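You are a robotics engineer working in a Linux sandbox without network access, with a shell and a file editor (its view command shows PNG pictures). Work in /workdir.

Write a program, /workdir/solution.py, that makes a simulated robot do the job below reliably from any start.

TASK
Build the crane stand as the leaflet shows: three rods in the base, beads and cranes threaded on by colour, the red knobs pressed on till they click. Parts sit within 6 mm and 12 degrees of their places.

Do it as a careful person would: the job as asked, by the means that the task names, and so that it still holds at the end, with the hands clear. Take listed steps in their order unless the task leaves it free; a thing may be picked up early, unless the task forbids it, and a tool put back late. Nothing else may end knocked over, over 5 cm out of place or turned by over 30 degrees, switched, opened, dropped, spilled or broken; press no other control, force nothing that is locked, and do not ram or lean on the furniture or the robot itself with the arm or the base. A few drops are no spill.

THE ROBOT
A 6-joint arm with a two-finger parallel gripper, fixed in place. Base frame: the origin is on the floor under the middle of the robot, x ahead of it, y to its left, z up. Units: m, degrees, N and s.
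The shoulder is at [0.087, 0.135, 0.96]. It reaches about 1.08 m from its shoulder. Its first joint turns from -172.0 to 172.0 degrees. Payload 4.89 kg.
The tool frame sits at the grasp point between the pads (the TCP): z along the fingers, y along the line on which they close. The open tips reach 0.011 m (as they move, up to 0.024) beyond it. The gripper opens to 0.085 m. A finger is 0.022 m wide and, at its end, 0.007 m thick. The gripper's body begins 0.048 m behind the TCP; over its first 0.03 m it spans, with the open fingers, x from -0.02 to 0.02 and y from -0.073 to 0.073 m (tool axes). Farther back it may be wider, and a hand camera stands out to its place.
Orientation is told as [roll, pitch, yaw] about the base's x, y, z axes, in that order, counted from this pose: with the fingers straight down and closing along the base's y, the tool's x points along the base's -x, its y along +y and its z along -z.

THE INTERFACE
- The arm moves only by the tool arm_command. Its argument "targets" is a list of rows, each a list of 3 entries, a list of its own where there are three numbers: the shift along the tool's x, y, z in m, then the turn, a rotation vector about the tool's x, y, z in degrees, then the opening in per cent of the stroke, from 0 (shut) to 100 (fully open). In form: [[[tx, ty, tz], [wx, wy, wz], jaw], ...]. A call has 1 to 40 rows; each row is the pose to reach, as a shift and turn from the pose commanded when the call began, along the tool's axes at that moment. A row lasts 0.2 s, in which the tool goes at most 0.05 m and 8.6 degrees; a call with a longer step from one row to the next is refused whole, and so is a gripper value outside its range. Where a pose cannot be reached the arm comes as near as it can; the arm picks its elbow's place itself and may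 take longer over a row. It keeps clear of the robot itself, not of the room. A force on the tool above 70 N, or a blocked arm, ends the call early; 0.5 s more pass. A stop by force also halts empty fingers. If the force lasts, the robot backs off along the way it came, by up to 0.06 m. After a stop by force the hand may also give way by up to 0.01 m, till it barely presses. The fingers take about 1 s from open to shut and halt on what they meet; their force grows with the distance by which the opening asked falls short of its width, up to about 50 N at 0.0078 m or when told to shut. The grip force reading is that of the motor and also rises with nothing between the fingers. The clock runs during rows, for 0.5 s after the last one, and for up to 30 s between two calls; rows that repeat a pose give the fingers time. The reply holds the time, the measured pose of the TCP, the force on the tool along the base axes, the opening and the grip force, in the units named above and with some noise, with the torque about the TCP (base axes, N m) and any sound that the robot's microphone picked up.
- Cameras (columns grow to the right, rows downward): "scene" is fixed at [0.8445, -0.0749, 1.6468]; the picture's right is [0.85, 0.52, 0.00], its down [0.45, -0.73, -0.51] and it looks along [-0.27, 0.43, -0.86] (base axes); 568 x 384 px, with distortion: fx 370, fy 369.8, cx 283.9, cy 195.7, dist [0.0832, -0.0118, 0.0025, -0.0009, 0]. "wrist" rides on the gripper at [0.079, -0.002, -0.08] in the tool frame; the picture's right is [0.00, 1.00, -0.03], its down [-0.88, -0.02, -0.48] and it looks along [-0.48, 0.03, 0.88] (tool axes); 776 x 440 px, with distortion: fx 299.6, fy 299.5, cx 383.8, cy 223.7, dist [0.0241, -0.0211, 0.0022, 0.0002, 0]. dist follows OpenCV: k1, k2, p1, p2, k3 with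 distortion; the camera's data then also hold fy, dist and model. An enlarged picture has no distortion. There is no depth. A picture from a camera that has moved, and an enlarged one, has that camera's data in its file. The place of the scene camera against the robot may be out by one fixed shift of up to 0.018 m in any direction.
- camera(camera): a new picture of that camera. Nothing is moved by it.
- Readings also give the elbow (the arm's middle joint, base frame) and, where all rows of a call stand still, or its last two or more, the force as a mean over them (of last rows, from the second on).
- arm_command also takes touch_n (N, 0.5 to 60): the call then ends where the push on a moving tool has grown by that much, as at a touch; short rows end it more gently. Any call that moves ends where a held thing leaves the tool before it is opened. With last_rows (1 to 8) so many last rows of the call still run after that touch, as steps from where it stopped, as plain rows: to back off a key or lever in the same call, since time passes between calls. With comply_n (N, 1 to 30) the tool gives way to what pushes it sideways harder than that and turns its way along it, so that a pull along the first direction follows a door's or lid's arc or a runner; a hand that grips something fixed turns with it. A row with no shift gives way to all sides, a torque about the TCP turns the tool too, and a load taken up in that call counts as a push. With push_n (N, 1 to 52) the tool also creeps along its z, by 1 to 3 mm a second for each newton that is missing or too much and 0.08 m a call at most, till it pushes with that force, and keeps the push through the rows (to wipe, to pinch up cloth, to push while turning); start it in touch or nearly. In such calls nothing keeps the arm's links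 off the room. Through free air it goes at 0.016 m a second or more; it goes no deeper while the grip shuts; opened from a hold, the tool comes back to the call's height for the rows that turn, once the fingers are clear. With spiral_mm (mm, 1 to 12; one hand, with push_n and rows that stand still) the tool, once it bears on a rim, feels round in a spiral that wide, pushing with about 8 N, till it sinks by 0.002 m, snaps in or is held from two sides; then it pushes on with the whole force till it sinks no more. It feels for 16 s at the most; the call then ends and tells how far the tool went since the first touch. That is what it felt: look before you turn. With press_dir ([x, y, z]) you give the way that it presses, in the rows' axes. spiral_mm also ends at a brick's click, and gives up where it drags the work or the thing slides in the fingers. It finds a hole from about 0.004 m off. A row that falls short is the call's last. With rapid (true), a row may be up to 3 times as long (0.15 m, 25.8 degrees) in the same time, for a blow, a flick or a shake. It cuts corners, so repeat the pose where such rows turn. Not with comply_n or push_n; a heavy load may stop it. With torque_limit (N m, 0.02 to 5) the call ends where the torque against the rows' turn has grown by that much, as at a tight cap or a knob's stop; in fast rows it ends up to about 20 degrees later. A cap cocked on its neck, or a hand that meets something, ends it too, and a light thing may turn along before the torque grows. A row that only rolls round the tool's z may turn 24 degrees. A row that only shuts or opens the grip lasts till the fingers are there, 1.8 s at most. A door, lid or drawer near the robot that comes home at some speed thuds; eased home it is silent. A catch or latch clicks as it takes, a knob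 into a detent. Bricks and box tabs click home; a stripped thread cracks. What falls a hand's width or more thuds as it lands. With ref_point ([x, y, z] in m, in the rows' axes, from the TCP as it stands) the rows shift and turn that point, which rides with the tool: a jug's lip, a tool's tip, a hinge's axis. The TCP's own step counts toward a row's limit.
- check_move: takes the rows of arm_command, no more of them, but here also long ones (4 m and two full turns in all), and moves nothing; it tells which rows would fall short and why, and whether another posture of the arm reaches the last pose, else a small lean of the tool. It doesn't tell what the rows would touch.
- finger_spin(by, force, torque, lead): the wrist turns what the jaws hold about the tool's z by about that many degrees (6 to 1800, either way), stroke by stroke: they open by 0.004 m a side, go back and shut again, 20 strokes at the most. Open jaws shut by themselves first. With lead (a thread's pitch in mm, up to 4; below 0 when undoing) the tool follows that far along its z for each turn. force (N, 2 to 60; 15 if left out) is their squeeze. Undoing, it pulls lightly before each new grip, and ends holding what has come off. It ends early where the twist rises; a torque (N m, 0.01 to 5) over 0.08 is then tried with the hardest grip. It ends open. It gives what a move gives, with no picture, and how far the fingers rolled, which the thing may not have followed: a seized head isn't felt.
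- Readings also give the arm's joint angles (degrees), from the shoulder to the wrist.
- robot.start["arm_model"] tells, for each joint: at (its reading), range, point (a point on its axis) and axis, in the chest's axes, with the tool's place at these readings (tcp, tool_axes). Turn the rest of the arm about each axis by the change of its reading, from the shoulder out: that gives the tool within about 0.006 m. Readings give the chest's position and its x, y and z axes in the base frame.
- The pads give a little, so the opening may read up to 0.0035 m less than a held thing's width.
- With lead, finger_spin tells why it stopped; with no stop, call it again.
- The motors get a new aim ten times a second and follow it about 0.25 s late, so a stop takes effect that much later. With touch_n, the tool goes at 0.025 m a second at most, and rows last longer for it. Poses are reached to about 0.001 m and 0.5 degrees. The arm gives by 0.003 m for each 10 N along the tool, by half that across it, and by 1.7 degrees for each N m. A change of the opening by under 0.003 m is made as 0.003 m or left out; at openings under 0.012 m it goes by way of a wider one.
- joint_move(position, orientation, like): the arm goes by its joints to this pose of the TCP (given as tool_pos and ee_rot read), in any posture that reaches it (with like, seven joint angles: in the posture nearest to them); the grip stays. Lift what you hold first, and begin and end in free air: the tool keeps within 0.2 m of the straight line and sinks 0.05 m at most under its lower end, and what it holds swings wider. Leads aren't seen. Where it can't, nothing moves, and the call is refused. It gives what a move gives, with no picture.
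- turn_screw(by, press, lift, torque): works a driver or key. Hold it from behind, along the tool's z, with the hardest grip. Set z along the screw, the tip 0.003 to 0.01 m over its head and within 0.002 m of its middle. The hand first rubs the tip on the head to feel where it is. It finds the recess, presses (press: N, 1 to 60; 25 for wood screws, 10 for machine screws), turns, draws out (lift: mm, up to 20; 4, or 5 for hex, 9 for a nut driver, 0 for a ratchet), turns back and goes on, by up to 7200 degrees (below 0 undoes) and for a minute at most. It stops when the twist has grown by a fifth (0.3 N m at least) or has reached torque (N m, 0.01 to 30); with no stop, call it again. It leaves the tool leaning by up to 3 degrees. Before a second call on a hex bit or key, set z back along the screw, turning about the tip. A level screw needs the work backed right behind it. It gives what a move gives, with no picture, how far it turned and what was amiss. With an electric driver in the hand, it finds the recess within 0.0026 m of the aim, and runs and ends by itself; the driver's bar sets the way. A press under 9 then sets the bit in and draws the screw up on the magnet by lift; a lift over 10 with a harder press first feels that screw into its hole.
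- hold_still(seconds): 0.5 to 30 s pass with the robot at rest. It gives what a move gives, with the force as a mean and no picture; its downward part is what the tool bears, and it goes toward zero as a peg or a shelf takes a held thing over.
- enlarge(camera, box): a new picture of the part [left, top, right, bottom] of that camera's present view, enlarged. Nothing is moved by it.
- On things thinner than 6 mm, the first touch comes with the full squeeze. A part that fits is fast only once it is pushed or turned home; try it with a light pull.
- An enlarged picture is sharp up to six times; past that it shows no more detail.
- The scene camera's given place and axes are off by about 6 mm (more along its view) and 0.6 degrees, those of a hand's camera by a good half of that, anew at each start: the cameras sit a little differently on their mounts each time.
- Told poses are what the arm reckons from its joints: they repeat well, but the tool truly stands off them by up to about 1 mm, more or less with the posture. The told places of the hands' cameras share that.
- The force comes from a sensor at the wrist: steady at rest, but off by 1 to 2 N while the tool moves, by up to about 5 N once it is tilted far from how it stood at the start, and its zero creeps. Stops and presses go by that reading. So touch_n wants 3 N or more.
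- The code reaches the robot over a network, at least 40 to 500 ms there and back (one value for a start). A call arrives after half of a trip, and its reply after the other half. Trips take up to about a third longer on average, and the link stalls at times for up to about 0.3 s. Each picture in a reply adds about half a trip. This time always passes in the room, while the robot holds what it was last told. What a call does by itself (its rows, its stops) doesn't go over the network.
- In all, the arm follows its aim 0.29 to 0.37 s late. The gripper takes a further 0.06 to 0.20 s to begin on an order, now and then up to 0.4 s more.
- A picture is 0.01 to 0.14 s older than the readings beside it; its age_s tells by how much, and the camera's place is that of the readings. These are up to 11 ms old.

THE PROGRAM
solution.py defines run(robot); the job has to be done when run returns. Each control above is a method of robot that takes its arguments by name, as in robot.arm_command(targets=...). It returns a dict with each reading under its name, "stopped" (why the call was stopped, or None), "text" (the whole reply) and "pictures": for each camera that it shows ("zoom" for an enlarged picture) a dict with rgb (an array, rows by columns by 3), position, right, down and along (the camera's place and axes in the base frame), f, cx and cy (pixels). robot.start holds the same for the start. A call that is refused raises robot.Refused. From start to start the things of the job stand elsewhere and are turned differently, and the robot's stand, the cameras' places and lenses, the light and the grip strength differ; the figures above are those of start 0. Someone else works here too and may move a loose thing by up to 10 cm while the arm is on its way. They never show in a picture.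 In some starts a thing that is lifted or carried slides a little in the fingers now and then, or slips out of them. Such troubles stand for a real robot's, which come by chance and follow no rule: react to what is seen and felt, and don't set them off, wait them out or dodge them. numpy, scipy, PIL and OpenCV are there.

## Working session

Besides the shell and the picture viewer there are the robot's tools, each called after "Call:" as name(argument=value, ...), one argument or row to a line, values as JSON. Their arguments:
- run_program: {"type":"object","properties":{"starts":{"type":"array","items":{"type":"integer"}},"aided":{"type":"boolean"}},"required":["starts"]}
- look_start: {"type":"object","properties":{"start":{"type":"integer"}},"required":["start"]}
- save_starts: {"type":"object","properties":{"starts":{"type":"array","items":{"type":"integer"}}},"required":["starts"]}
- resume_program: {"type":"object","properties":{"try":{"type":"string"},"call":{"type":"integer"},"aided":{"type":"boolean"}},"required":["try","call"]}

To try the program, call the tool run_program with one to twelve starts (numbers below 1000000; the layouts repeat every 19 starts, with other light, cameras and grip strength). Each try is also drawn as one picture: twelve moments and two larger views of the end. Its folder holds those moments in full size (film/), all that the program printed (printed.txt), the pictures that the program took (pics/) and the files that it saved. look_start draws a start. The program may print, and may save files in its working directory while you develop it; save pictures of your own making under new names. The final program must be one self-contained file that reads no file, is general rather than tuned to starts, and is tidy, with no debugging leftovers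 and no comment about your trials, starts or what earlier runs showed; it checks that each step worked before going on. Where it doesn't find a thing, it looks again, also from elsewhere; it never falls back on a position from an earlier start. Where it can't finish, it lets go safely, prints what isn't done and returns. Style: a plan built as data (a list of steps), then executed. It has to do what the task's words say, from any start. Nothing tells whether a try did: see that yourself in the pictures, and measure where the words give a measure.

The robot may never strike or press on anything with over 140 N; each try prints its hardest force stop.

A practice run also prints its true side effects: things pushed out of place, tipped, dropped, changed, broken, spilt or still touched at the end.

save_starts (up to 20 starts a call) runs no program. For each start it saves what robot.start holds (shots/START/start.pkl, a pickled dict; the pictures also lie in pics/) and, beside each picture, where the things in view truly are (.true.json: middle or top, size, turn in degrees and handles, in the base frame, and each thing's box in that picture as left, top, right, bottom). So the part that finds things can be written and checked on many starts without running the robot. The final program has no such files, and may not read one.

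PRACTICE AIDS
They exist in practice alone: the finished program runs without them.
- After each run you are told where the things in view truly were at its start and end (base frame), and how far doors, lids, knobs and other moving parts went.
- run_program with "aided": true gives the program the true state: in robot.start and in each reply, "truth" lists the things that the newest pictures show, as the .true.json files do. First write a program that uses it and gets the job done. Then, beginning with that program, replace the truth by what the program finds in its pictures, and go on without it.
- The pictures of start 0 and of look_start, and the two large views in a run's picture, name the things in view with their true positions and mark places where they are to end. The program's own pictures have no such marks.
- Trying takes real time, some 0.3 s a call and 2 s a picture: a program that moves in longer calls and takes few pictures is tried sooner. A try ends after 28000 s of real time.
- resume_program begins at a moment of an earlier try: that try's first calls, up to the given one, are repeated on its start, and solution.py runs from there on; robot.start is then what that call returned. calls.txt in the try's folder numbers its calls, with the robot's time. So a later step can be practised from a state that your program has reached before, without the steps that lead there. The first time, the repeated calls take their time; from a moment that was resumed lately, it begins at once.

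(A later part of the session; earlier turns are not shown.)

```bash
cd /workdir && cat src/e_parts.py src/f_arm.py
```

```text
# ---------------------------------------------------------------- finding parts

GOOD_FIT, FAIR_FIT, CLEAR_EVIDENCE = 0.55, 0.4, 95
# A part's patch of colour: its height, its size and how far its middle may lie from the
# part's (mm), and the least share of it that has to show.
PATCHES = {"rod": (3, 30, 36, 0.02), "bead": (10, 5, 3, 0.15), "knob": (10, 5, 3, 0.15),
           "crane": (19, 14, 12, 0.2), "ring": (12, 9, 0, 0.2), "peg": (6, 1.5, 0, 0.2)}


def leans_of(kind, shape):
    """The ways in which a part may lie, the straightest first; a rod may lean on something."""
    if kind == "crane":
        downs = np.unique(np.round(ConvexHull(shape.vertices).equations[:, :3], 3), axis=0)
        return [pose(axes=swing(down, -UP)) for down in downs[np.argsort(downs[:, 2])]]
    angles = {"rod": (91, 99, 85, 77, 69), "bead": (90,), "knob": (90,)}
    return [turn(Y_AXIS, angle) for angle in angles.get(kind, ())]


class Sort:
    """One sort of part: its shape, its colour and the ways in which it can rest."""

    def __init__(self, kind, scale, colour=None):
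        self.kind, self.name = kind, f"{colour} {kind}" if colour else kind
        self.hue = {"rod": BRASS_HUE, "knob": CRANE_HUES["red"]}.get(kind, CRANE_HUES.get(colour))
        self.shape = Shape(crane_mesh() if kind == "crane" else lathe(PROFILES[kind]), scale)
        self.length, self.width = LENGTH[kind] * MM * scale, GRIP_WIDTH[kind] * MM * scale
        self.skin = self.shape.surface(3 * MM)
        yaws = np.array([turn(UP, yaw) for yaw in range(0, 360, {"crane": 10, "rod": 2}.get(kind, 30))])
        self.rests = [yaws @ self.rested(lean) for lean in leans_of(kind, self.shape)]
        self.end_over_end = pose(self.length * UP) @ turn(X_AXIS, 180)

    def rested(self, lean):
        """The part over the origin: a rod with its middle there, others with their underside."""
        middle, lowest = apply(lean, self.skin).mean(0), apply(lean, self.shape.vertices)[:, 2].min()
        return shifted(lean, -np.r_[middle[:2], middle[2] - 3 * MM if self.kind == "rod" else lowest])

    def looks(self, picture, near):
        """How much each pixel looks like such a part, 0 to 1."""
        if self.kind in ("crane", "knob"):
            return picture.likeness(self.hue)
        window = min(int(4 * self.width * picture.pixels_per_metre(near)) | 3, 151)
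        if self.kind == "rod":
            warmth = np.log(picture.smooth + 8) @ np.float32([0.5, 0.5, -1])
            disc = cv2.getStructuringElement(cv2.MORPH_ELLIPSE, (window, window))
            return ramp(cv2.morphologyEx(warmth, cv2.MORPH_TOPHAT, disc), 0.1, 0.42)
        around = cv2.medianBlur(np.ascontiguousarray(picture.rgb), window) / picture.cast
        red, green, blue = cv2.split(np.log((picture.smooth + 8) / (around + 8)))
        warmer = (red + green) / 2 - blue
        if self.kind == "bead":
            return (ramp(np.abs(blue) + np.maximum(-warmer, 0), 0.07, 0.3) * ramp(green, -0.7, -0.4)
                    * ramp(picture.hsv[1], 0.42, 0.3))
        return ramp(red, 0.05, 0.3) * ramp(warmer, 0.06, 0.26)


@dataclass(eq=False)
class Part:
    """A part and its place; one that is not sure may be a trick of the eye."""
    sort: Sort
    place: np.ndarray
    sure: bool = True

    @property
    def middle(self):
        return apply(self.place, self.sort.length / 2 * UP)

    @property
    def lowest(self):
        return apply(self.place, self.sort.shape.vertices)[:, 2].min()

    @property
    def upright(self):
        return self.place[2, 2] > 0.98

    def lookalikes(self):
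        """The places in which the part would look much the same."""
        sort = self.sort
        if sort.kind == "rod" and not self.upright:
            return [self.place @ way @ pose(slide * MM * UP) for way in (pose(), sort.end_over_end)
                    for slide in range(-18, 19, 6)]
        if sort.kind == "knob":
            ways = [pose(), turn(X_AXIS, 180), *sort.rests[0]]
            return [pose(self.middle, way[:3, :3]) @ pose(-sort.length / 2 * UP) for way in ways]
        return [self.place] + [self.place @ turn(UP, 180)] * (sort.kind == "crane")


def without_ridges(votes, reach):
    """A map in which spots stay, while lines and areas that run on for this many cells fade."""
    steps = np.round(reach * heading(np.arange(0.0, 180, 15))[:, :2])
    ridges = [np.minimum(ndimage.shift(votes, s, order=0), ndimage.shift(votes, -s, order=0))
              for s in steps]
    return votes - 0.8 * np.max(ridges, 0)


def apparent_area(picture, clouds):
    pixels = picture.project(clouds)
    pixels -= pixels.mean(1, keepdims=True)
    return np.sqrt(np.abs(np.linalg.det(pixels.transpose(0, 2, 1) @ pixels)))


def settle(sort, matches, guess, reaches=(5, 3, 2, 2)):
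    """Fits a part near a guessed place; an upright one is taken to stand nearly straight."""
    shift_sd, turn_sd = 6 * MM, (6, 6, 10)
    if Part(sort, guess).upright:
        turn_sd = {"crane": (2, 2, 10), "rod": (1, 1, 0)}.get(sort.kind, (0.1, 0.1, 0))
        shift_sd = np.multiply(shift_sd, (1, 1, sort.kind != "rod"))
    return refine(matches, guess, shift_sd, turn_sd, reaches, pose(Part(sort, guess).middle))


def tell_apart(sort, matches, place):
    """The clearest fit among the places that look like this one."""
    return max((settle(sort, matches, way) for way in Part(sort, place).lookalikes()),
               key=lambda fit: fit.evidence)


class Finder:
    """Looks for parts of one sort within a radius round a point on the table. Nothing is
    sought where screens (shape, place) cover the pictures; props may hide some of a part."""

    def __init__(self, sort, pictures, centre, radius, screens, props):
        self.sort, self.centre, self.radius = sort, centre, radius
        self.pictures = [picture.coarse(centre, 1.3) for picture in pictures]
        self.matches = [Match(sort.shape, p, sort.hue, screens + props) for p in self.pictures]
        self.looks = [sort.looks(picture, centre) for picture in self.pictures]
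        for (image, picture), screen in itertools.product(zip(self.looks, self.pictures), screens):
            image[picture.silhouette(*screen) > 0] = 0

    def lit(self, points, images=None):
        """How far the pictures that show each point agree that it looks like the part."""
        values, seen = seen_from_above(self.pictures, images or self.looks, points)
        return ((np.sqrt(np.abs(values)) * seen).sum(0) / np.maximum(seen.sum(0), 2)) ** 2

    def standing_guesses(self):
        """Likely places of standing rods and beads, told by their shafts and their bores."""
        sort, step = self.sort, 1.5 * MM
        grid = level_grid(self.centre, self.radius, step)
        if sort.kind == "rod":
            wide = [cv2.dilate(image, np.ones((3, 3))) for image in self.looks]
            votes = np.mean([self.lit(grid + share * sort.length * UP, wide)
                             for share in np.linspace(0.15, 0.95, 7)], 0)
            return [[pose(grid[at])] for at in peaks(votes, 12 * MM / step, 0.25, 8)]
        if sort.kind == "bead":
            bores = [picture.dark_spots(self.centre, 9 * MM) for picture in self.pictures]
            rises = np.arange(-12, 10, 3.5) * MM
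            votes = [self.lit(grid + (sort.length + rise) * UP, bores) for rise in rises]
            return [[pose(grid[at] + rises[np.argmax(votes, 0)[at]] * UP)]
                    for at in peaks(np.max(votes, 0), 14 * MM / step, 0.08, 20)]
        return []

    def resting_guesses(self, rises, fallen):
        """Groups of likely places of parts, told by patches of their colour on these levels."""
        sort, big = self.sort, self.sort.kind in ("rod", "crane")
        if sort.kind == "rod" and not fallen:
            return
        step = (4 if sort.kind == "crane" else 1.5) * MM
        grid = level_grid(self.centre, self.radius, step) + np.reshape(rises, (-1, 1, 1, 1)) * UP
        height, blur, stray, floor = PATCHES[sort.kind]
        lit = self.lit(grid + height * MM * UP).astype(np.float32)
        votes = [cv2.GaussianBlur(level, (0, 0), blur * MM / step) for level in lit]
        best, levels = np.max(votes, 0), np.argmax(votes, 0)
        if sort.kind != "rod":
            best = without_ridges(best, 4.5 * blur * MM / step)
        for at in peaks(best, 3 * blur * MM / step, floor, 8 if big else 16):
            peak = grid[levels[at]][at]
            near = (norm((grid - peak)[..., :2]) <= stray * MM) * (lit + 0.01)
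            likeliest = np.argsort(-near, axis=None)[:min(120, np.count_nonzero(near))]
            leans = sort.rests if fallen else sort.rests[:5 * big]
            yield [pose(peak)] * (not big) + [
                self.best_filled(half, grid.reshape(-1, 3)[likeliest])
                for rests in leans for half in np.split(rests, 2)]

    def best_filled(self, rests, spots):
        """The rest and spot at which the part's colour fills most of its shape."""
        skin = self.sort.skin[::len(self.sort.skin) // 50 + 1]
        clouds = np.einsum("nij,kj->nki", rests[:, :3, :3], skin) + rests[:, None, :3, 3]
        fill = self.lit(clouds[:, None] + spots[:, None]).mean(-1)
        fill *= sum(apparent_area(p, clouds + spots[0]) for p in self.pictures)[:, None] ** 0.25
        which, spot = np.unravel_index(np.argmax(fill), fill.shape)
        return shifted(rests[which], spots[spot])

    def home_in(self, guess):
        """Fits a part whose place is guessed only roughly."""
        sort, upright = self.sort, Part(self.sort, guess).upright
        if sort.kind == "crane" and not upright:
            return settle(sort, self.matches, guess, (14, 10, 7, 5, 3, 2))
        reach = np.array([6, 6, 0 if sort.kind == "rod" and upright else 10]) * MM
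        return settle(sort, self.matches, scan(self.matches, guess, reach, 1.5 * MM))

    def find(self, expected, rises=(0,), fallen=False):
        """Fits of the parts, the clearest first; the expected ones are tried in any case."""
        sort, fits, distinct = self.sort, [], []
        for group in itertools.chain(([part.place] for part in expected), self.standing_guesses(),
                                     self.resting_guesses(rises, fallen)):
            fit = max(map(self.home_in, group), key=lambda fit: fit.evidence)
            if fit.score > FAIR_FIT and fallen:
                fit = tell_apart(sort, self.matches, fit.place)
            fill = self.lit(apply(fit.place, sort.skin)).mean()
            if fit.score > GOOD_FIT and (sort.kind != "bead" or fill > 0.25):
                fits.append(fit)
        for fit in sorted(fits, key=lambda fit: -fit.evidence):
            if not any(overlap(Part(sort, fit.place), Part(sort, other.place)) for other in distinct):
                distinct.append(fit)
        return distinct


def overlap(a, b):
    """Whether two sightings are too close together to be two parts."""
    along, across = np.split(np.abs(apply(inverse(a.place), b.middle) - a.sort.length / 2 * UP)[::-1], [1])
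    return along[0] < 0.8 * a.sort.length and norm(across) < max(0.9 * a.sort.width, 9 * MM)


def measure_part(part, pictures, screens, props):
    """The exact fit of a part that is expected in these close pictures, or None."""
    sort, foot = part.sort, np.r_[part.middle[:2], part.lowest]
    finder = Finder(sort, pictures, foot, 0.06 if sort.kind == "crane" else 0.03, screens, props)
    fits = [fit for fit in finder.find([part], fallen=not part.upright or sort.kind == "knob")
            if norm(Part(sort, fit.place).middle - part.middle) < max(0.016, sort.length / 6)]
    if not fits:
        return None
    sharp = [Match(sort.shape, p.coarse(part.middle, 3.5), sort.hue, screens + props) for p in pictures]
    fit = tell_apart(sort, sharp, fits[0].place)
    if sort.kind == "rod" and part.upright:
        to_tip = pose(sort.length * UP)
        tip = measure_tip(fit.place @ to_tip, 14, pictures, (2 * MM, 2 * MM, 12 * MM))
        fit = Fit(tip.place @ inverse(to_tip), tip.score, tip.worst)
    return fit if fit.worst > FAIR_FIT else None


def measure_tip(guess, length_mm, pictures, reach):
    """The fit of a rod's upper end."""
    return measure_shape(Shape(rod_end_mesh(length_mm)), BRASS_HUE, guess, pictures, reach)


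def measure_shape(shape, hue, guess, pictures, reach):
    """The fit of a shape whose place is known within a box, and its orientation nearly."""
    rough, sharp = ([Match(shape, picture.coarse(guess[:3, 3], detail), hue) for picture in pictures]
                    for detail in (1.6, 4))
    return refine(sharp, scan(rough, guess, reach, 0.7 * MM), np.minimum(reach, 2 * MM) / 2,
                  (0.5, 0.5, 0), (4, 3, 2))


def fit_in_hand(load, pictures):
    """The place of a held part: as it was gripped, unless it has clearly slid along the pads."""
    sort, axis = load.sort, load.place[:3, 2]
    grip = load.place[:3, 3] + axis * ((0.016 * UP - load.place[:3, 3]) @ axis)
    frame = pose(grip, np.array([np.cross(Y_AXIS, axis), Y_AXIS, axis]).T)
    rough, sharp = ([Match(sort.shape, picture.coarse(load.middle, detail), sort.hue) for picture in pictures]
                    for detail in (1.6, 4))
    spin = 4 * (sort.kind == "crane")

    def fitted(guess, slide):
        for matches, reaches in ((rough, (6, 4, 2)), (sharp, (4, 3, 2))):
            fit = refine(matches, guess, (slide, 0.05 * MM, slide), (0.2, 2, spin), reaches, frame)
            guess = fit.place
        return fit

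    kept, slid = fitted(load.place, 0.05 * MM), []
    pitches = range(-10, 11, 2) if sort.kind == "rod" else (-14, 0, 14)
    for pitch, twist in itertools.product(pitches, {-5 * spin, 0, 5 * spin}):
        guess = frame @ turn(Y_AXIS, pitch) @ turn(UP, twist) @ inverse(frame) @ load.place
        slid.append(fitted(scan(rough, guess, (0, 0, 10 * MM), MM), 0.3 * MM))
    slid = max(slid, key=lambda fit: fit.evidence)
    fit = slid if slid.score > kept.score + 0.12 else kept
    return fit.place if fit.score > FAIR_FIT else load.place


# ---------------------------------------------------------------- the arm and its camera

WIDE_OPEN = 0.085
ROWS_PER_CALL = 40


class Kinematics:
    """The arm's joints for given poses of the hand, with the elbow up."""

    def __init__(self, start):
        model, chest = start["arm_model"], np.array(start["chest position"])
        points, axes = np.array(model["point"]) + chest, np.array(model["axis"])
        across = unit(axes[1])
        wrist = points[5] + axes[5] * ((points[6] - points[5]) @ axes[5])
        self.hub = points[0]
        self.upper, self.fore, self.link = (
            norm(np.cross(b - a, across))
            for a, b in ((points[1], points[3]), (points[3], points[4]), (points[4], wrist)))
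        self.side = (wrist - self.hub) @ across
        self.hand = norm(np.array(model["tcp"]) + chest - wrist)
        self.limits = np.delete(model["range"], 2, 0) + (5, -5)
        self.limits[2] = (18, 150)
        self.limits[3] = (0, 235)
        self.limits[4] = (25, 155)

    def solve(self, hands):
        """The joint angles, and points along the wrist and the forearm."""
        hands = np.reshape(hands, (-1, 4, 4))
        x, z = hands[:, :3, 0], hands[:, :3, 2]
        wrist = hands[:, :3, 3] - self.hand * z
        arm = wrist - self.hub
        q1 = bearing(arm) - np.degrees(np.arcsin(np.clip(self.side / norm(arm[:, :2]), -1, 1)))
        out, across = heading(q1), heading(q1 + 90)
        link = unit(np.cross(z, across))
        knuckle = wrist - self.link * link
        r, h = np.sum((knuckle - self.hub) * out, 1), knuckle[:, 2] - self.hub[2]
        bend = np.arccos(np.clip((r * r + h * h - self.upper ** 2 - self.fore ** 2)
                                 / (2 * self.upper * self.fore), -1, 1))
        lean = np.arctan2(r, h) - np.arctan2(self.fore * np.sin(bend),
                                             self.upper + self.fore * np.cos(bend))
        q4 = np.degrees(lean + bend + np.arctan2(link[:, 2], np.sum(link * out, 1)))
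        q6 = np.degrees(np.arctan2(np.sum(np.cross(x, link) * z, 1), -np.sum(link * x, 1)))
        joints = np.stack([q1, np.degrees(lean), np.degrees(bend), q4, angle_between(across, z), q6], 1)
        elbow = self.hub + self.upper * (np.sin(lean)[:, None] * out + np.cos(lean)[:, None] * UP)
        forearm = np.linspace(knuckle - self.side * across, elbow, 6)
        return joints, np.stack([wrist + 0.06 * z, wrist, knuckle, *forearm[:4]], 1)

    def reaches(self, hands):
        """Whether the arm can go through these poses, one after the other."""
        joints = self.solve(hands)[0]
        return bool(((joints > self.limits[:, 0]) & (joints < self.limits[:, 1])).all()
                    and (np.abs(np.diff(joints, axis=0)) < 70).all())

    def glide(self, a, b, step):
        """Poses from a to b that ease in and out and keep the wrist off its stop."""
        joints = self.solve([a, b])[0]
        spin = np.diff(joints[:, 0] - joints[:, 5])[0]
        level = [swing(T[:3, 2], -UP) @ T[:3, 1] for T in (a, b)]
        spin += wrap(bearing(level[1]) - bearing(level[0]) - spin)
        rest = turn_vector((turn(UP, spin) @ a)[:3, :3].T @ b[:3, :3])
        way = b[:3, 3] - a[:3, 3]
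        count = int(np.ceil(max(norm(way) / step, (abs(spin) + norm(rest)) / 5.6, 1)))
        shares = np.arange(1, count + 1) / count
        return [pose(a[:3, 3] + way * t, (turn(UP, spin * t) @ a @ turn(rest, norm(rest) * t))[:3, :3])
                for t in shares ** 2 * (3 - 2 * shares)]


def straight(a, b, step):
    """Evenly spaced poses from a (left out) to b."""
    rest, way = turn_vector(a[:3, :3].T @ b[:3, :3]), b[:3, 3] - a[:3, 3]
    count = int(np.ceil(max(norm(way) / step, norm(rest) / 4, 1)))
    return [shifted(a @ turn(rest, norm(rest) * t), way * t) for t in np.arange(1, count + 1) / count]


class Arm:
    """Moves the hand along poses in the base frame and keeps the newest readings."""

    def __init__(self, robot):
        self.robot, self.kinematics = robot, Kinematics(robot.start)
        self.at = self.gap = self.force = None
        self.clicks = 0
        self.note(robot.start)
        self.aim, self.opening = self.at, WIDE_OPEN

    def note(self, reply):
        axes = Rotation.from_euler("xyz", reply["ee_rot"], degrees=True).as_matrix()
        self.at = pose(reply["tool_pos"], axes @ np.diag([-1.0, 1.0, -1.0]))
        self.gap = reply["finger_gap"]
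        self.force = np.array(reply.get("mean force", reply["force"]), float)
        self.listen(reply)

    def listen(self, reply):
        self.clicks += any(word in str(reply.get("heard")) for word in ("snap", "click"))
        return reply

    def follow(self, poses, **options):
        """Goes through the poses; True if something stopped the hand on the way."""
        for first in range(0, len(poses), ROWS_PER_CALL):
            chunk = poses[first:first + ROWS_PER_CALL]
            rows = [[step[:3, 3].tolist(), turn_vector(step[:3, :3]).tolist(),
                     float(100 * self.opening / WIDE_OPEN)] for step in inverse(self.aim) @ chunk]
            reply = self.robot.arm_command(targets=rows, **options)
            self.note(reply)
            stopped = reply["stopped"]
            self.aim = self.at if stopped or "push_n" in options else chunk[-1]
            if stopped and "left the tool" in stopped:
                raise Slipped("it slipped out of the fingers")
            if stopped:
                return True
        return False

    def fly(self, poses):
        """Goes through free air, where the readings also tell what pose is commanded."""
        if self.follow(poses):
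            raise Setback("the hand was stopped on its way")
        shift = self.at[:3, 3] - self.aim[:3, 3]
        twist = turn_vector(self.aim[:3, :3].T @ self.at[:3, :3])
        trust = 1.0 if norm(shift) > 1.5 * MM or norm(twist) > 0.8 else 0.2
        self.aim = shifted(self.aim @ turn(twist, trust * norm(twist)), trust * shift)

    def back_off(self):
        self.follow(straight(self.aim, self.aim @ pose(-0.05 * UP), 0.01))

    def set_gap(self, gap):
        if abs(gap - self.opening) > 0.1 * MM:
            self.opening = float(np.clip(gap, 0, WIDE_OPEN))
            self.follow([self.aim] * 2)


class Eye:
    """The wrist camera. Its true place on the hand is found from the look of the pads."""

    def __init__(self, robot, arm):
        self.robot, self.arm, self.lens = robot, arm, robot.start["pictures"]["wrist"]
        self.told_mounts = [inverse(arm.at) @ self.told(self.lens)]
        self.mount, self.cast = self.told_mounts[0], np.ones(3)
        self.size = np.array(self.lens["rgb"].shape[1::-1])

    @staticmethod
    def told(shot):
        axes = np.array([shot["right"], shot["down"], shot["along"]]).T
        return pose(shot["position"], Rotation.from_matrix(axes).as_matrix())

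    def pixel(self, hand, point):
        """Where a point appears in the whole picture, and its depth."""
        p = apply(inverse(hand @ self.mount), point)
        return self.lens["f"] * p[:2] / max(p[2], 1e-3) + (self.lens["cx"], self.lens["cy"]), p[2]

    def sees(self, hand, gap, point):
        pixel = self.pixel(hand, point)[0]
        around = apply(inverse(hand), point) + 3 * MM * np.vstack([np.eye(3), -np.eye(3)])
        return (((pixel > 25) & (pixel < self.size - 25)).all()
                and not finger_shape(round(gap, 3)).hides(self.mount[:3, 3], around).any())

    def shoot(self, point, field):
        if point is None:
            return self.arm.listen(self.robot.camera(camera="wrist"))["pictures"]["wrist"]
        pixel, depth = self.pixel(self.arm.at, point)
        half = self.size / 2 * np.clip(field * self.lens["f"] / depth / self.size[1], 1 / 6, 0.9)
        middle = np.clip(pixel, half, self.size - half)
        box = [int(v) for v in (*(middle - half), *(middle + half))]
        return self.arm.listen(self.robot.enlarge(camera="wrist", box=box))["pictures"]["zoom"]

    def take(self, point=None, field=None):
        """The whole view, or one that is `field` metres high round a point."""
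        shot = self.shoot(point, field)
        self.told_mounts.append(inverse(self.arm.at) @ self.told(shot))
        mean = np.mean(self.told_mounts, 0)
        hand = self.told(shot) @ inverse(pose(mean[:3, 3], Rotation.from_matrix(mean[:3, :3]).as_matrix()))
        return Picture(shot, hand @ self.mount, hand, self.arm.gap, self.cast)

    def calibrate(self):
        """Whether the pads were seen well enough."""
        pictures = []
        for gap, field in ((0.02, 0.05), (WIDE_OPEN, 0.085)):
            self.arm.set_gap(gap)
            shot = self.shoot(apply(self.arm.at, (0.011, 0, finger_reach(gap) - 0.019)), field)
            pictures.append(Picture(shot, self.told_mounts[0], pose(), self.arm.gap))
        pads = fit_pads(pictures)
        if pads.score > GOOD_FIT:
            self.mount = inverse(pads.place) @ self.told_mounts[0]
            self.cast = colour_cast(pictures[-1], pads.place)
        return pads.score > GOOD_FIT
```

```bash
cd /workdir && cat src/g_bench.py src/h_plan.py
```

```text
# ---------------------------------------------------------------- what is known of the table

class Bench:
    """Where the things stand, and how far the hand stays from them."""

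    def __init__(self, base, scale, leaflet):
        self.base, self.scale, self.leaflet = base, scale, leaflet
        self.base_shape, self.sheet = Shape(base_mesh(), scale), Shape(sheet_mesh())
        self.base_skin, self.sheet_skin = self.base_shape.surface(7 * MM), self.sheet.surface(15 * MM)
        sorts = [Sort(kind, scale) for kind in ("rod", "bead", "knob", "ring", "peg")]
        sorts += [Sort("crane", scale, colour) for colour in CRANE_HUES]
        self.sorts = {sort.name: sort for sort in sorts}
        self.loose, self.stacks = [], [[], [], []]
        self.extent = np.vstack([np.zeros(3), apply(base, self.base_shape.vertices),
                                 apply(leaflet, self.sheet.vertices)])

    def sorts_of(self, *kinds):
        return [sort for kind in kinds for sort in self.sorts.values() if sort.kind == kind]

    def mm(self, size):
        return size * MM * self.scale

    @property
    def table(self):
        return self.base[2, 3] - self.mm(BASE_SIZE[2])

    def on_mat(self, point):
        return np.r_[point[:2], self.table + MAT_THICKNESS * MM]

    def hole(self, post):
        if self.stacks[post]:
            return apply(self.stacks[post][0].place, self.mm(HOLE_DEPTH) * UP)
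        return apply(self.base, (post - 1) * self.mm(HOLE_PITCH) * X_AXIS)

    def entry(self, post):
        """Where the next part goes in: the hole, or the tip of the rod in it."""
        if not self.stacks[post]:
            return self.hole(post)
        rod = self.stacks[post][0]
        return apply(rod.place, rod.sort.length * UP)

    def seat(self, sort, post):
        """Where the lower end of the next part belongs."""
        hole, entry = self.hole(post), self.entry(post)
        if sort.kind in ("rod", "knob"):
            return entry - self.mm(HOLE_DEPTH if sort.kind == "rod" else KNOB_SET_DEPTH) * UP
        rise = self.mm(FOOT_LENGTH - HOLE_DEPTH) + sum(p.sort.length for p in self.stacks[post][1:])
        return hole + (entry - hole) * rise / (entry - hole)[2]

    def move_base(self, base):
        if base[:3, 0] @ self.base[:3, 0] < 0:
            base = base @ turn(UP, 180)
        for part in itertools.chain(*self.stacks):
            part.place = base @ inverse(self.base) @ part.place
        self.base = base

    def screens(self):
        """The big things, behind which no part is looked for."""
        return [(self.sheet, self.leaflet)] + [
            (part.sort.shape, part.place) for part in itertools.chain(*self.stacks)]

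    def props(self):
        """The base, set a little low so that it hides nothing that lies on it."""
        return [(self.base_shape, shifted(self.base, -4 * MM * UP))]

    def obstacles(self, *without):
        """Points on everything but the given parts; the leaflet is given some room."""
        parts = [part for part in itertools.chain(self.loose, *self.stacks) if part not in without]
        middle = self.sheet_skin.mean(0)
        sheet = middle + (self.sheet_skin - middle) * 1.05 + 6 * MM * UP
        return np.vstack([apply(self.base, self.base_skin), apply(self.leaflet, sheet)]
                         + [apply(part.place, part.sort.skin) for part in parts])


class Pilot:
    """Finds free poses and free ways for the hand."""

    BONE_RADIUS = 0.062

    def __init__(self, arm, eye, bench):
        self.arm, self.eye, self.bench, self.kinematics = arm, eye, bench, arm.kinematics
        camera = eye.mount[:3, 3] / MM
        self.body = np.array([[(-20, -45, -78), (20, 45, -48)], [(-57, -45, -160), (45, 45, -78)],
                              [(40, -22, -135), (camera[0], 22, -78)], [camera - 20, camera + 20]])

    def clearance(self, hand, gap, cloud, load=None):
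        """The least distance of hand, wrist and load (a part in the tool frame) from the
        points, and of all but the fingertips from the table; 0.03 at most."""
        boxes = np.concatenate([finger_boxes(gap), self.body]) * MM
        if load is not None:
            corners = apply(load.place, load.sort.shape.vertices)
            boxes = np.concatenate([boxes, [[corners.min(0), corners.max(0)]]])
        middles, halves = boxes.mean(1), np.diff(boxes, axis=1)[:, 0] / 2
        heights = apply(hand, middles)[:, 2] - halves @ np.abs(hand[2, :3]) - self.bench.table
        bones = self.kinematics.solve(hand)[1][0]
        local = apply(inverse(hand), cloud)
        near = local[((local > boxes.min((0, 1)) - 0.03) & (local < boxes.max((0, 1)) + 0.03)).all(1)]
        tall = cloud[cloud[:, 2] > bones[:, 2].min() - 0.1]
        return min(norm(np.maximum(np.abs(near[:, None] - middles) - halves, 0)).min(initial=0.03),
                   norm(tall[:, None] - bones).min(initial=1) - self.BONE_RADIUS,
                   bones[:, 2].min() - self.BONE_RADIUS - self.bench.table,
                   np.delete(heights, FINGERTIP_BOXES).min() - MAT_THICKNESS * MM)

    def overreach(self, hand):
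        """How far hand and wrist stand out of the part of the room that is known to be free."""
        sides = heading(np.arange(0.0, 360, 15)).T
        points = np.vstack([apply(hand, self.eye.mount[:3, 3] * (0.5, 1, 1)), hand[:3, 3],
                            self.kinematics.solve(hand)[1][0, :3]])
        return max(((points @ sides).max(0) - (self.bench.extent @ sides).max(0)).max() - 0.06, 0)

    def route(self, goal, load):
        """A way from the present pose that is as low and direct as the things allow."""
        start, cloud = self.arm.aim, self.bench.obstacles()

        def room(hand):
            return self.clearance(hand, self.arm.gap, cloud, load)

        def corner(hand, height, pull):
            inward = unit((self.kinematics.hub - hand[:3, 3]) * (1, 1, 0))
            return shifted(hand, max(height - hand[2, 3], 0) * UP + pull * inward)

        wanted = min(20 * MM, 0.8 * room(start), 0.8 * room(goal))
        low, best = min(start[2, 3], goal[2, 3]), (-1, None)
        detours = sorted(itertools.product(np.arange(0, 0.45, 0.03), (0, 0.03, 0.08, 0.16, 0.26)), key=sum)
        for rise, pull in detours:
            stops = [start, corner(start, low + rise, pull), corner(goal, low + rise, pull), goal]
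            legs = [(a, b) for a, b in zip(stops, stops[1:]) if not np.allclose(a, b, atol=1e-5)]
            probes = [hand for leg in legs for hand in self.kinematics.glide(*leg, 0.012)] + [goal]
            if not self.kinematics.reaches(probes[1:] + [goal]):
                continue
            least = 1.0
            for hand in probes:
                least = min(least, room(hand))
                if least <= best[0]:
                    break
            best = max(best, (least, legs), key=lambda option: option[0])
            if least >= wanted:
                break
        if best[0] < 0.4 * wanted:
            raise Setback("there is no free way for the hand")
        step = 0.03 if load is None else 0.02
        return [hand for a, b in best[1] for hand in self.kinematics.glide(a, b, step) + [b]] or [goal]

    def go(self, goal, load=None):
        self.arm.fly(self.route(goal, load))

    def is_free(self, hand, gap, cloud, load=None):
        return self.kinematics.reaches(hand) and self.clearance(hand, gap, cloud, load) > 9 * MM

    def viewpoints(self, hand, gap, target, load=None):
        """Two free poses above this one, from which the target is seen from two sides."""
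        cloud, found = self.bench.obstacles(), []
        across = unit(hand[:3, 1] * (1, 1, 0))
        back = np.cross(across, UP)
        for rise, ahead, side in itertools.product((0.012, 0.045, 0.09), (0.02, -0.025),
                                                   (0.035, -0.035, 0.085, -0.085)):
            view = shifted(hand, rise * UP + ahead * back + side * across)
            hidden = load is not None and load.sort.shape.hides(
                apply(inverse(load.place), self.eye.mount[:3, 3]),
                apply(inverse(view @ load.place), target + 4 * MM * np.vstack([np.eye(3), -np.eye(3)]))
            ).any()
            if hidden or not self.eye.sees(view, gap, target) or not self.is_free(view, gap, cloud, load):
                continue
            for other in found:
                if abs((view - other)[:3, 3] @ across) > 0.045:
                    return sorted([other, view], key=lambda T: norm((T - self.arm.aim)[:3, 3]))
            found.append(view)
        return None

    def lookout(self, point, distance, side, elevation):
        """A free pose whose camera looks at a point from about this direction, or None."""
        cloud, homeward = self.bench.obstacles(), bearing(self.kinematics.hub - point)
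        for aside, flatter, farther in itertools.product((0, 20, -20), (0, 12, -12, 24, -24), (1, 1.25)):
            around, slope = homeward + side + aside, np.radians(elevation - flatter)
            camera = point + distance * farther * (heading(around) * np.cos(slope) + UP * np.sin(slope))
            axes = hand_axes(around, elevation - flatter - 74)
            hand = pose(camera - axes @ self.eye.mount[:3, 3], axes)
            if self.is_free(hand, WIDE_OPEN, cloud) and not self.overreach(hand):
                return hand
        return None


# ---------------------------------------------------------------- choosing grips

# The point of the part's axis that is gripped (mm below its top), how far the
# fingertips reach past it, and by how much the fingers squeeze.
GRIPS = {"rod": (18, 14, 3.6), "bead": (9.4, 5, 2), "crane": (4.5, 5, 2), "knob": (6.5, 4.5, 4)}
HOVER = 14 * MM


@dataclass
class Stance:
    """How the hand holds a part over a post; `hand` has the part's lower end at the origin."""
    cost: float
    hand: np.ndarray
    drop: float
    views: list


@dataclass
class Grasp:
    cost: float
    part: Part
    place: np.ndarray
    hand: np.ndarray
    opening: float
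    above: np.ndarray
    views: list


def upright_grips(part):
    """(cost, the part's place, the hand's pose) for grips that come from the part's top."""
    sort = part.sort
    below, bite, _ = GRIPS[sort.kind]
    for side, tilt in itertools.product(range(0, 360, 15), (0, -10, 10, -20, 20, -30, 30, -42)):
        askew = abs(wrap(2 * side)) / 2 if sort.kind == "crane" else 0
        reach = finger_reach(sort.width) - (bite - 2.5 * ramp(askew, 15, 45)) * MM
        hand = pose((sort.length - below * MM) * UP, hand_axes(side, tilt)) @ pose(-reach * UP)
        yield 0.3 * abs(tilt) + 0.5 * askew, part.place, part.place @ hand


def lying_grips(part):
    """The same for a lying part: the hand leans toward the end that is to come up."""
    sort = part.sort
    flipped = part.place @ sort.end_over_end
    share, leans, spare = (0.8, (12, 20), 0) if sort.kind == "rod" else (0.55, (40, 30, 20), MM)
    for place in [part.place, flipped] if sort.kind == "bead" else [part.place]:
        axis = place[:3, 2]
        across = unit(np.cross(axis, UP))
        spot = pose(apply(place, share * sort.length * UP),
                    np.array([np.cross(across, axis), across, axis]).T)
        for (rank, lean), sign in itertools.product(enumerate(leans), (1, -1)):
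            hand = spot @ pose(axes=hand_axes(90 + 90 * sign, sign * (90 - lean)))
            corner = apply(hand, (11 * MM * sign, 0, finger_reach(sort.width))) - hand[:3, 3]
            depth = min(spot[2, 3] - part.lowest - spare, 8 * MM)
            yield 5 * rank, place, shifted(hand, 2 * MM * axis - depth * UP - corner)


def pushing_hands(scale):
    """(cost, the hand's pose on a crane) with the shut fingertips at a wing, the tail or the neck.
    The narrow sides of the pads push most exactly."""
    limbs = (((0, 42, 18), 0), ((0, -42, 18), 0), ((-31, 0, 26), 15), ((27, 0, 24), 15))
    for (spot, cost), lean, swerve, roll in itertools.product(
            limbs, (20, 45, 60, 72), (0, 30, -30, 60, -60), (90, -90, 0, 180)):
        tips = pose(np.array(spot) * MM * scale) @ turn(UP, bearing(np.array(spot)) + swerve) @ turn(Y_AXIS, lean)
        yield (cost + abs(swerve) / 3 + 20 * (roll % 180 == 0),
               tips @ pose(axes=hand_axes(roll)) @ pose(-finger_reach(0) * UP))


def pinched(place):
    """A part's place in the tool frame once the pads have centred it."""
    axis = place[:3, 2]
    return pose(place[:3, 3] * (1, 0, 1), swing(axis, unit(axis * (1, 0, 1))) @ place[:3, :3])


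class Planner:
    """Chooses grips that are free and in reach both where a part lies and where it goes."""

    def __init__(self, pilot):
        self.pilot, self.bench, self.arm = pilot, pilot.bench, pilot.arm
        self.kinematics = pilot.kinematics
        self.blocked = []

    def awkwardness(self, hand):
        roll = self.kinematics.solve(hand)[0][0, 5]
        change = norm(turn_vector(self.arm.aim[:3, :3].T @ hand[:3, :3]))
        nearby = norm((self.arm.aim - hand)[:2, 3]) < 0.1
        return (0.3 * angle_between(hand[:3, 2], -UP) + 0.03 * abs(roll) + 0.05 * change * nearby
                + 500 * self.pilot.overreach(hand))

    def stance(self, load, post):
        """The best way to bring a part (in the tool frame) down on a post, or None."""
        bench, sort = self.bench, load.sort
        entry, seat, rod = bench.entry(post), bench.seat(sort, post), bench.stacks[post][:1]
        cloud = bench.obstacles(*rod)
        shaft = apply(rod[0].place, rod[0].sort.skin) if rod else np.zeros((0, 3))
        spins = [bearing(bench.base[:3, 0])] if sort.kind == "crane" else range(0, 360, 15)
        hands = [turn(UP, spin) @ inverse(load.place) for spin in spins]
        costs = [self.awkwardness(shifted(hand, entry)) for hand in hands]

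        def is_clear(hand):
            return (self.pilot.clearance(hand, sort.width + 8 * MM, cloud) > 3.5 * MM
                    and self.pilot.clearance(hand, sort.width + 4 * MM, shaft) > 3.5 * MM)

        for k in np.argsort(costs):
            above, way = shifted(hands[k], entry + HOVER * UP), line_points(entry, seat, 3 * MM)
            if not self.kinematics.reaches([above, shifted(hands[k], seat)]):
                continue
            clear = list(itertools.takewhile(lambda p: is_clear(shifted(hands[k], p)), way))
            if len(clear) < min(len(way), 9):
                continue
            views = self.pilot.viewpoints(above, sort.width, entry, load)
            if views:
                drop = (clear[-1] - seat)[2]
                cost = costs[k] + (25 + drop / MM) * (sort.kind == "crane" and drop > 0)
                return Stance(cost, hands[k], drop, views)
        return None

    def grasp(self, part, post):
        """The best way to take a part that is to go on a post, or None."""
        sort, cloud, best = part.sort, self.bench.obstacles(part), None
        own = apply(part.place, sort.skin)
        limbs = own[norm(sort.skin[:, :2]) > sort.width / 2 + 2.5 * MM]
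        lying = sort.kind != "crane" and abs(part.place[2, 2]) < 0.6
        grips = [(cost + self.awkwardness(hand), place, hand)
                 for cost, place, hand in (lying_grips if lying else upright_grips)(part)]
        for cost, place, hand in sorted(grips, key=lambda grip: grip[0]):
            if best and cost + 4 > best.cost:
                break
            tips = apply(hand, finger_reach(sort.width) * UP)
            above = shifted(hand, (own[:, 2].max() + HOVER - tips[2]) * UP)
            if not self.kinematics.reaches([above, hand]):
                continue
            for opening in sort.width + np.array([10, 7, 5]) * MM:
                room = min(self.pilot.clearance(shifted(hand, rise * UP), opening, cloud)
                           for rise in (0, 0.012, 0.03))
                room = min(room, 3 * self.pilot.clearance(hand, opening, limbs))
                if room > 6 * MM:
                    break
            cost += 6 * max(7 - room / MM, 0) + 40 * sum(
                norm((hand - other)[:3, 3]) < 0.02 and abs(hand[:3, 1] @ other[:3, 1]) > 0.9
                and hand[:3, 2] @ other[:3, 2] > 0.97 for other in self.blocked)
            if room < MM or best and cost > best.cost:
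                continue
            stance = self.stance(Part(sort, pinched(inverse(hand) @ place)), post)
            if stance and (not best or cost + stance.cost < best.cost):
                views = self.pilot.viewpoints(above, opening, focus(part))
                if views:
                    best = Grasp(cost + stance.cost, part, place, hand, opening, above, views)
        return best

    def press(self, knob):
        """The pose in which the shut fingertips rest on a knob, or None."""
        top, cloud = apply(knob.place, knob.sort.length * UP), self.bench.obstacles(knob)
        for tilt, side in itertools.product((0, -8, -16, -28), (0, 45, -45, 90, -90)):
            tips = pose(top, hand_axes(bearing(self.kinematics.hub - top) + side, tilt))
            hand = tips @ pose((-9 * MM * (tilt != 0), 0, -finger_reach(0)))
            if all(self.pilot.is_free(shifted(hand, rise * UP), 0, cloud) for rise in (0, 0.03)):
                return hand
        return None

    def stroke(self, crane, angle):
        """Poses in which the shut fingers come in, push a crane round its rod by as much
        of an angle as there is room for, and leave; or None."""
        pilot, cloud, best = self.pilot, self.bench.obstacles(crane), (np.inf, None)
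        own = apply(crane.place, crane.sort.shape.surface(MM))

        def carried(hand, degrees, back=0.0):
            return crane.place @ turn(UP, np.sign(angle) * degrees) @ hand @ pose(-back * UP)

        def is_free(hand):
            return self.kinematics.reaches(hand) and pilot.clearance(hand, 0, cloud) > 4 * MM

        options = [(cost + self.awkwardness(carried(hand, 0)), hand)
                   for cost, hand in pushing_hands(self.bench.scale)]
        for cost, hand in sorted(options, key=lambda option: option[0]):
            if cost > best[0] or not self.kinematics.reaches(carried(hand, -25)):
                continue
            touch = next((a for a in range(0, -50, -1) if pilot.clearance(carried(hand, a), 0, own) > 0), 0)
            backs = np.linspace(0.05, 0, 9)
            poses = [carried(hand, touch - 8, back) for back in backs]
            if not touch or pilot.clearance(poses[-1], 0, own) < 2 * MM or not all(map(is_free, poses)):
                continue
            turns = list(itertools.takewhile(lambda a: is_free(carried(hand, touch + a)),
                                             line_points([-6], [abs(angle) + 2.5], 2.5)[:, 0]))
            if turns and turns[-1] > 3:
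                poses += [carried(hand, touch + a) for a in turns + turns[-1:] * 2]
                poses += [carried(hand, touch + turns[-1] - 8, back) for back in [0, *backs[::-1]]]
                if cost + abs(angle) - turns[-1] < best[0] and self.kinematics.reaches(poses):
                    best = cost + abs(angle) - turns[-1], poses
        return best[1]


def focus(part):
    """The point of a part that matters for the grip."""
    return apply(part.place, part.sort.length * UP * (0.88 if part.sort.kind == "rod" else 0.6))
```

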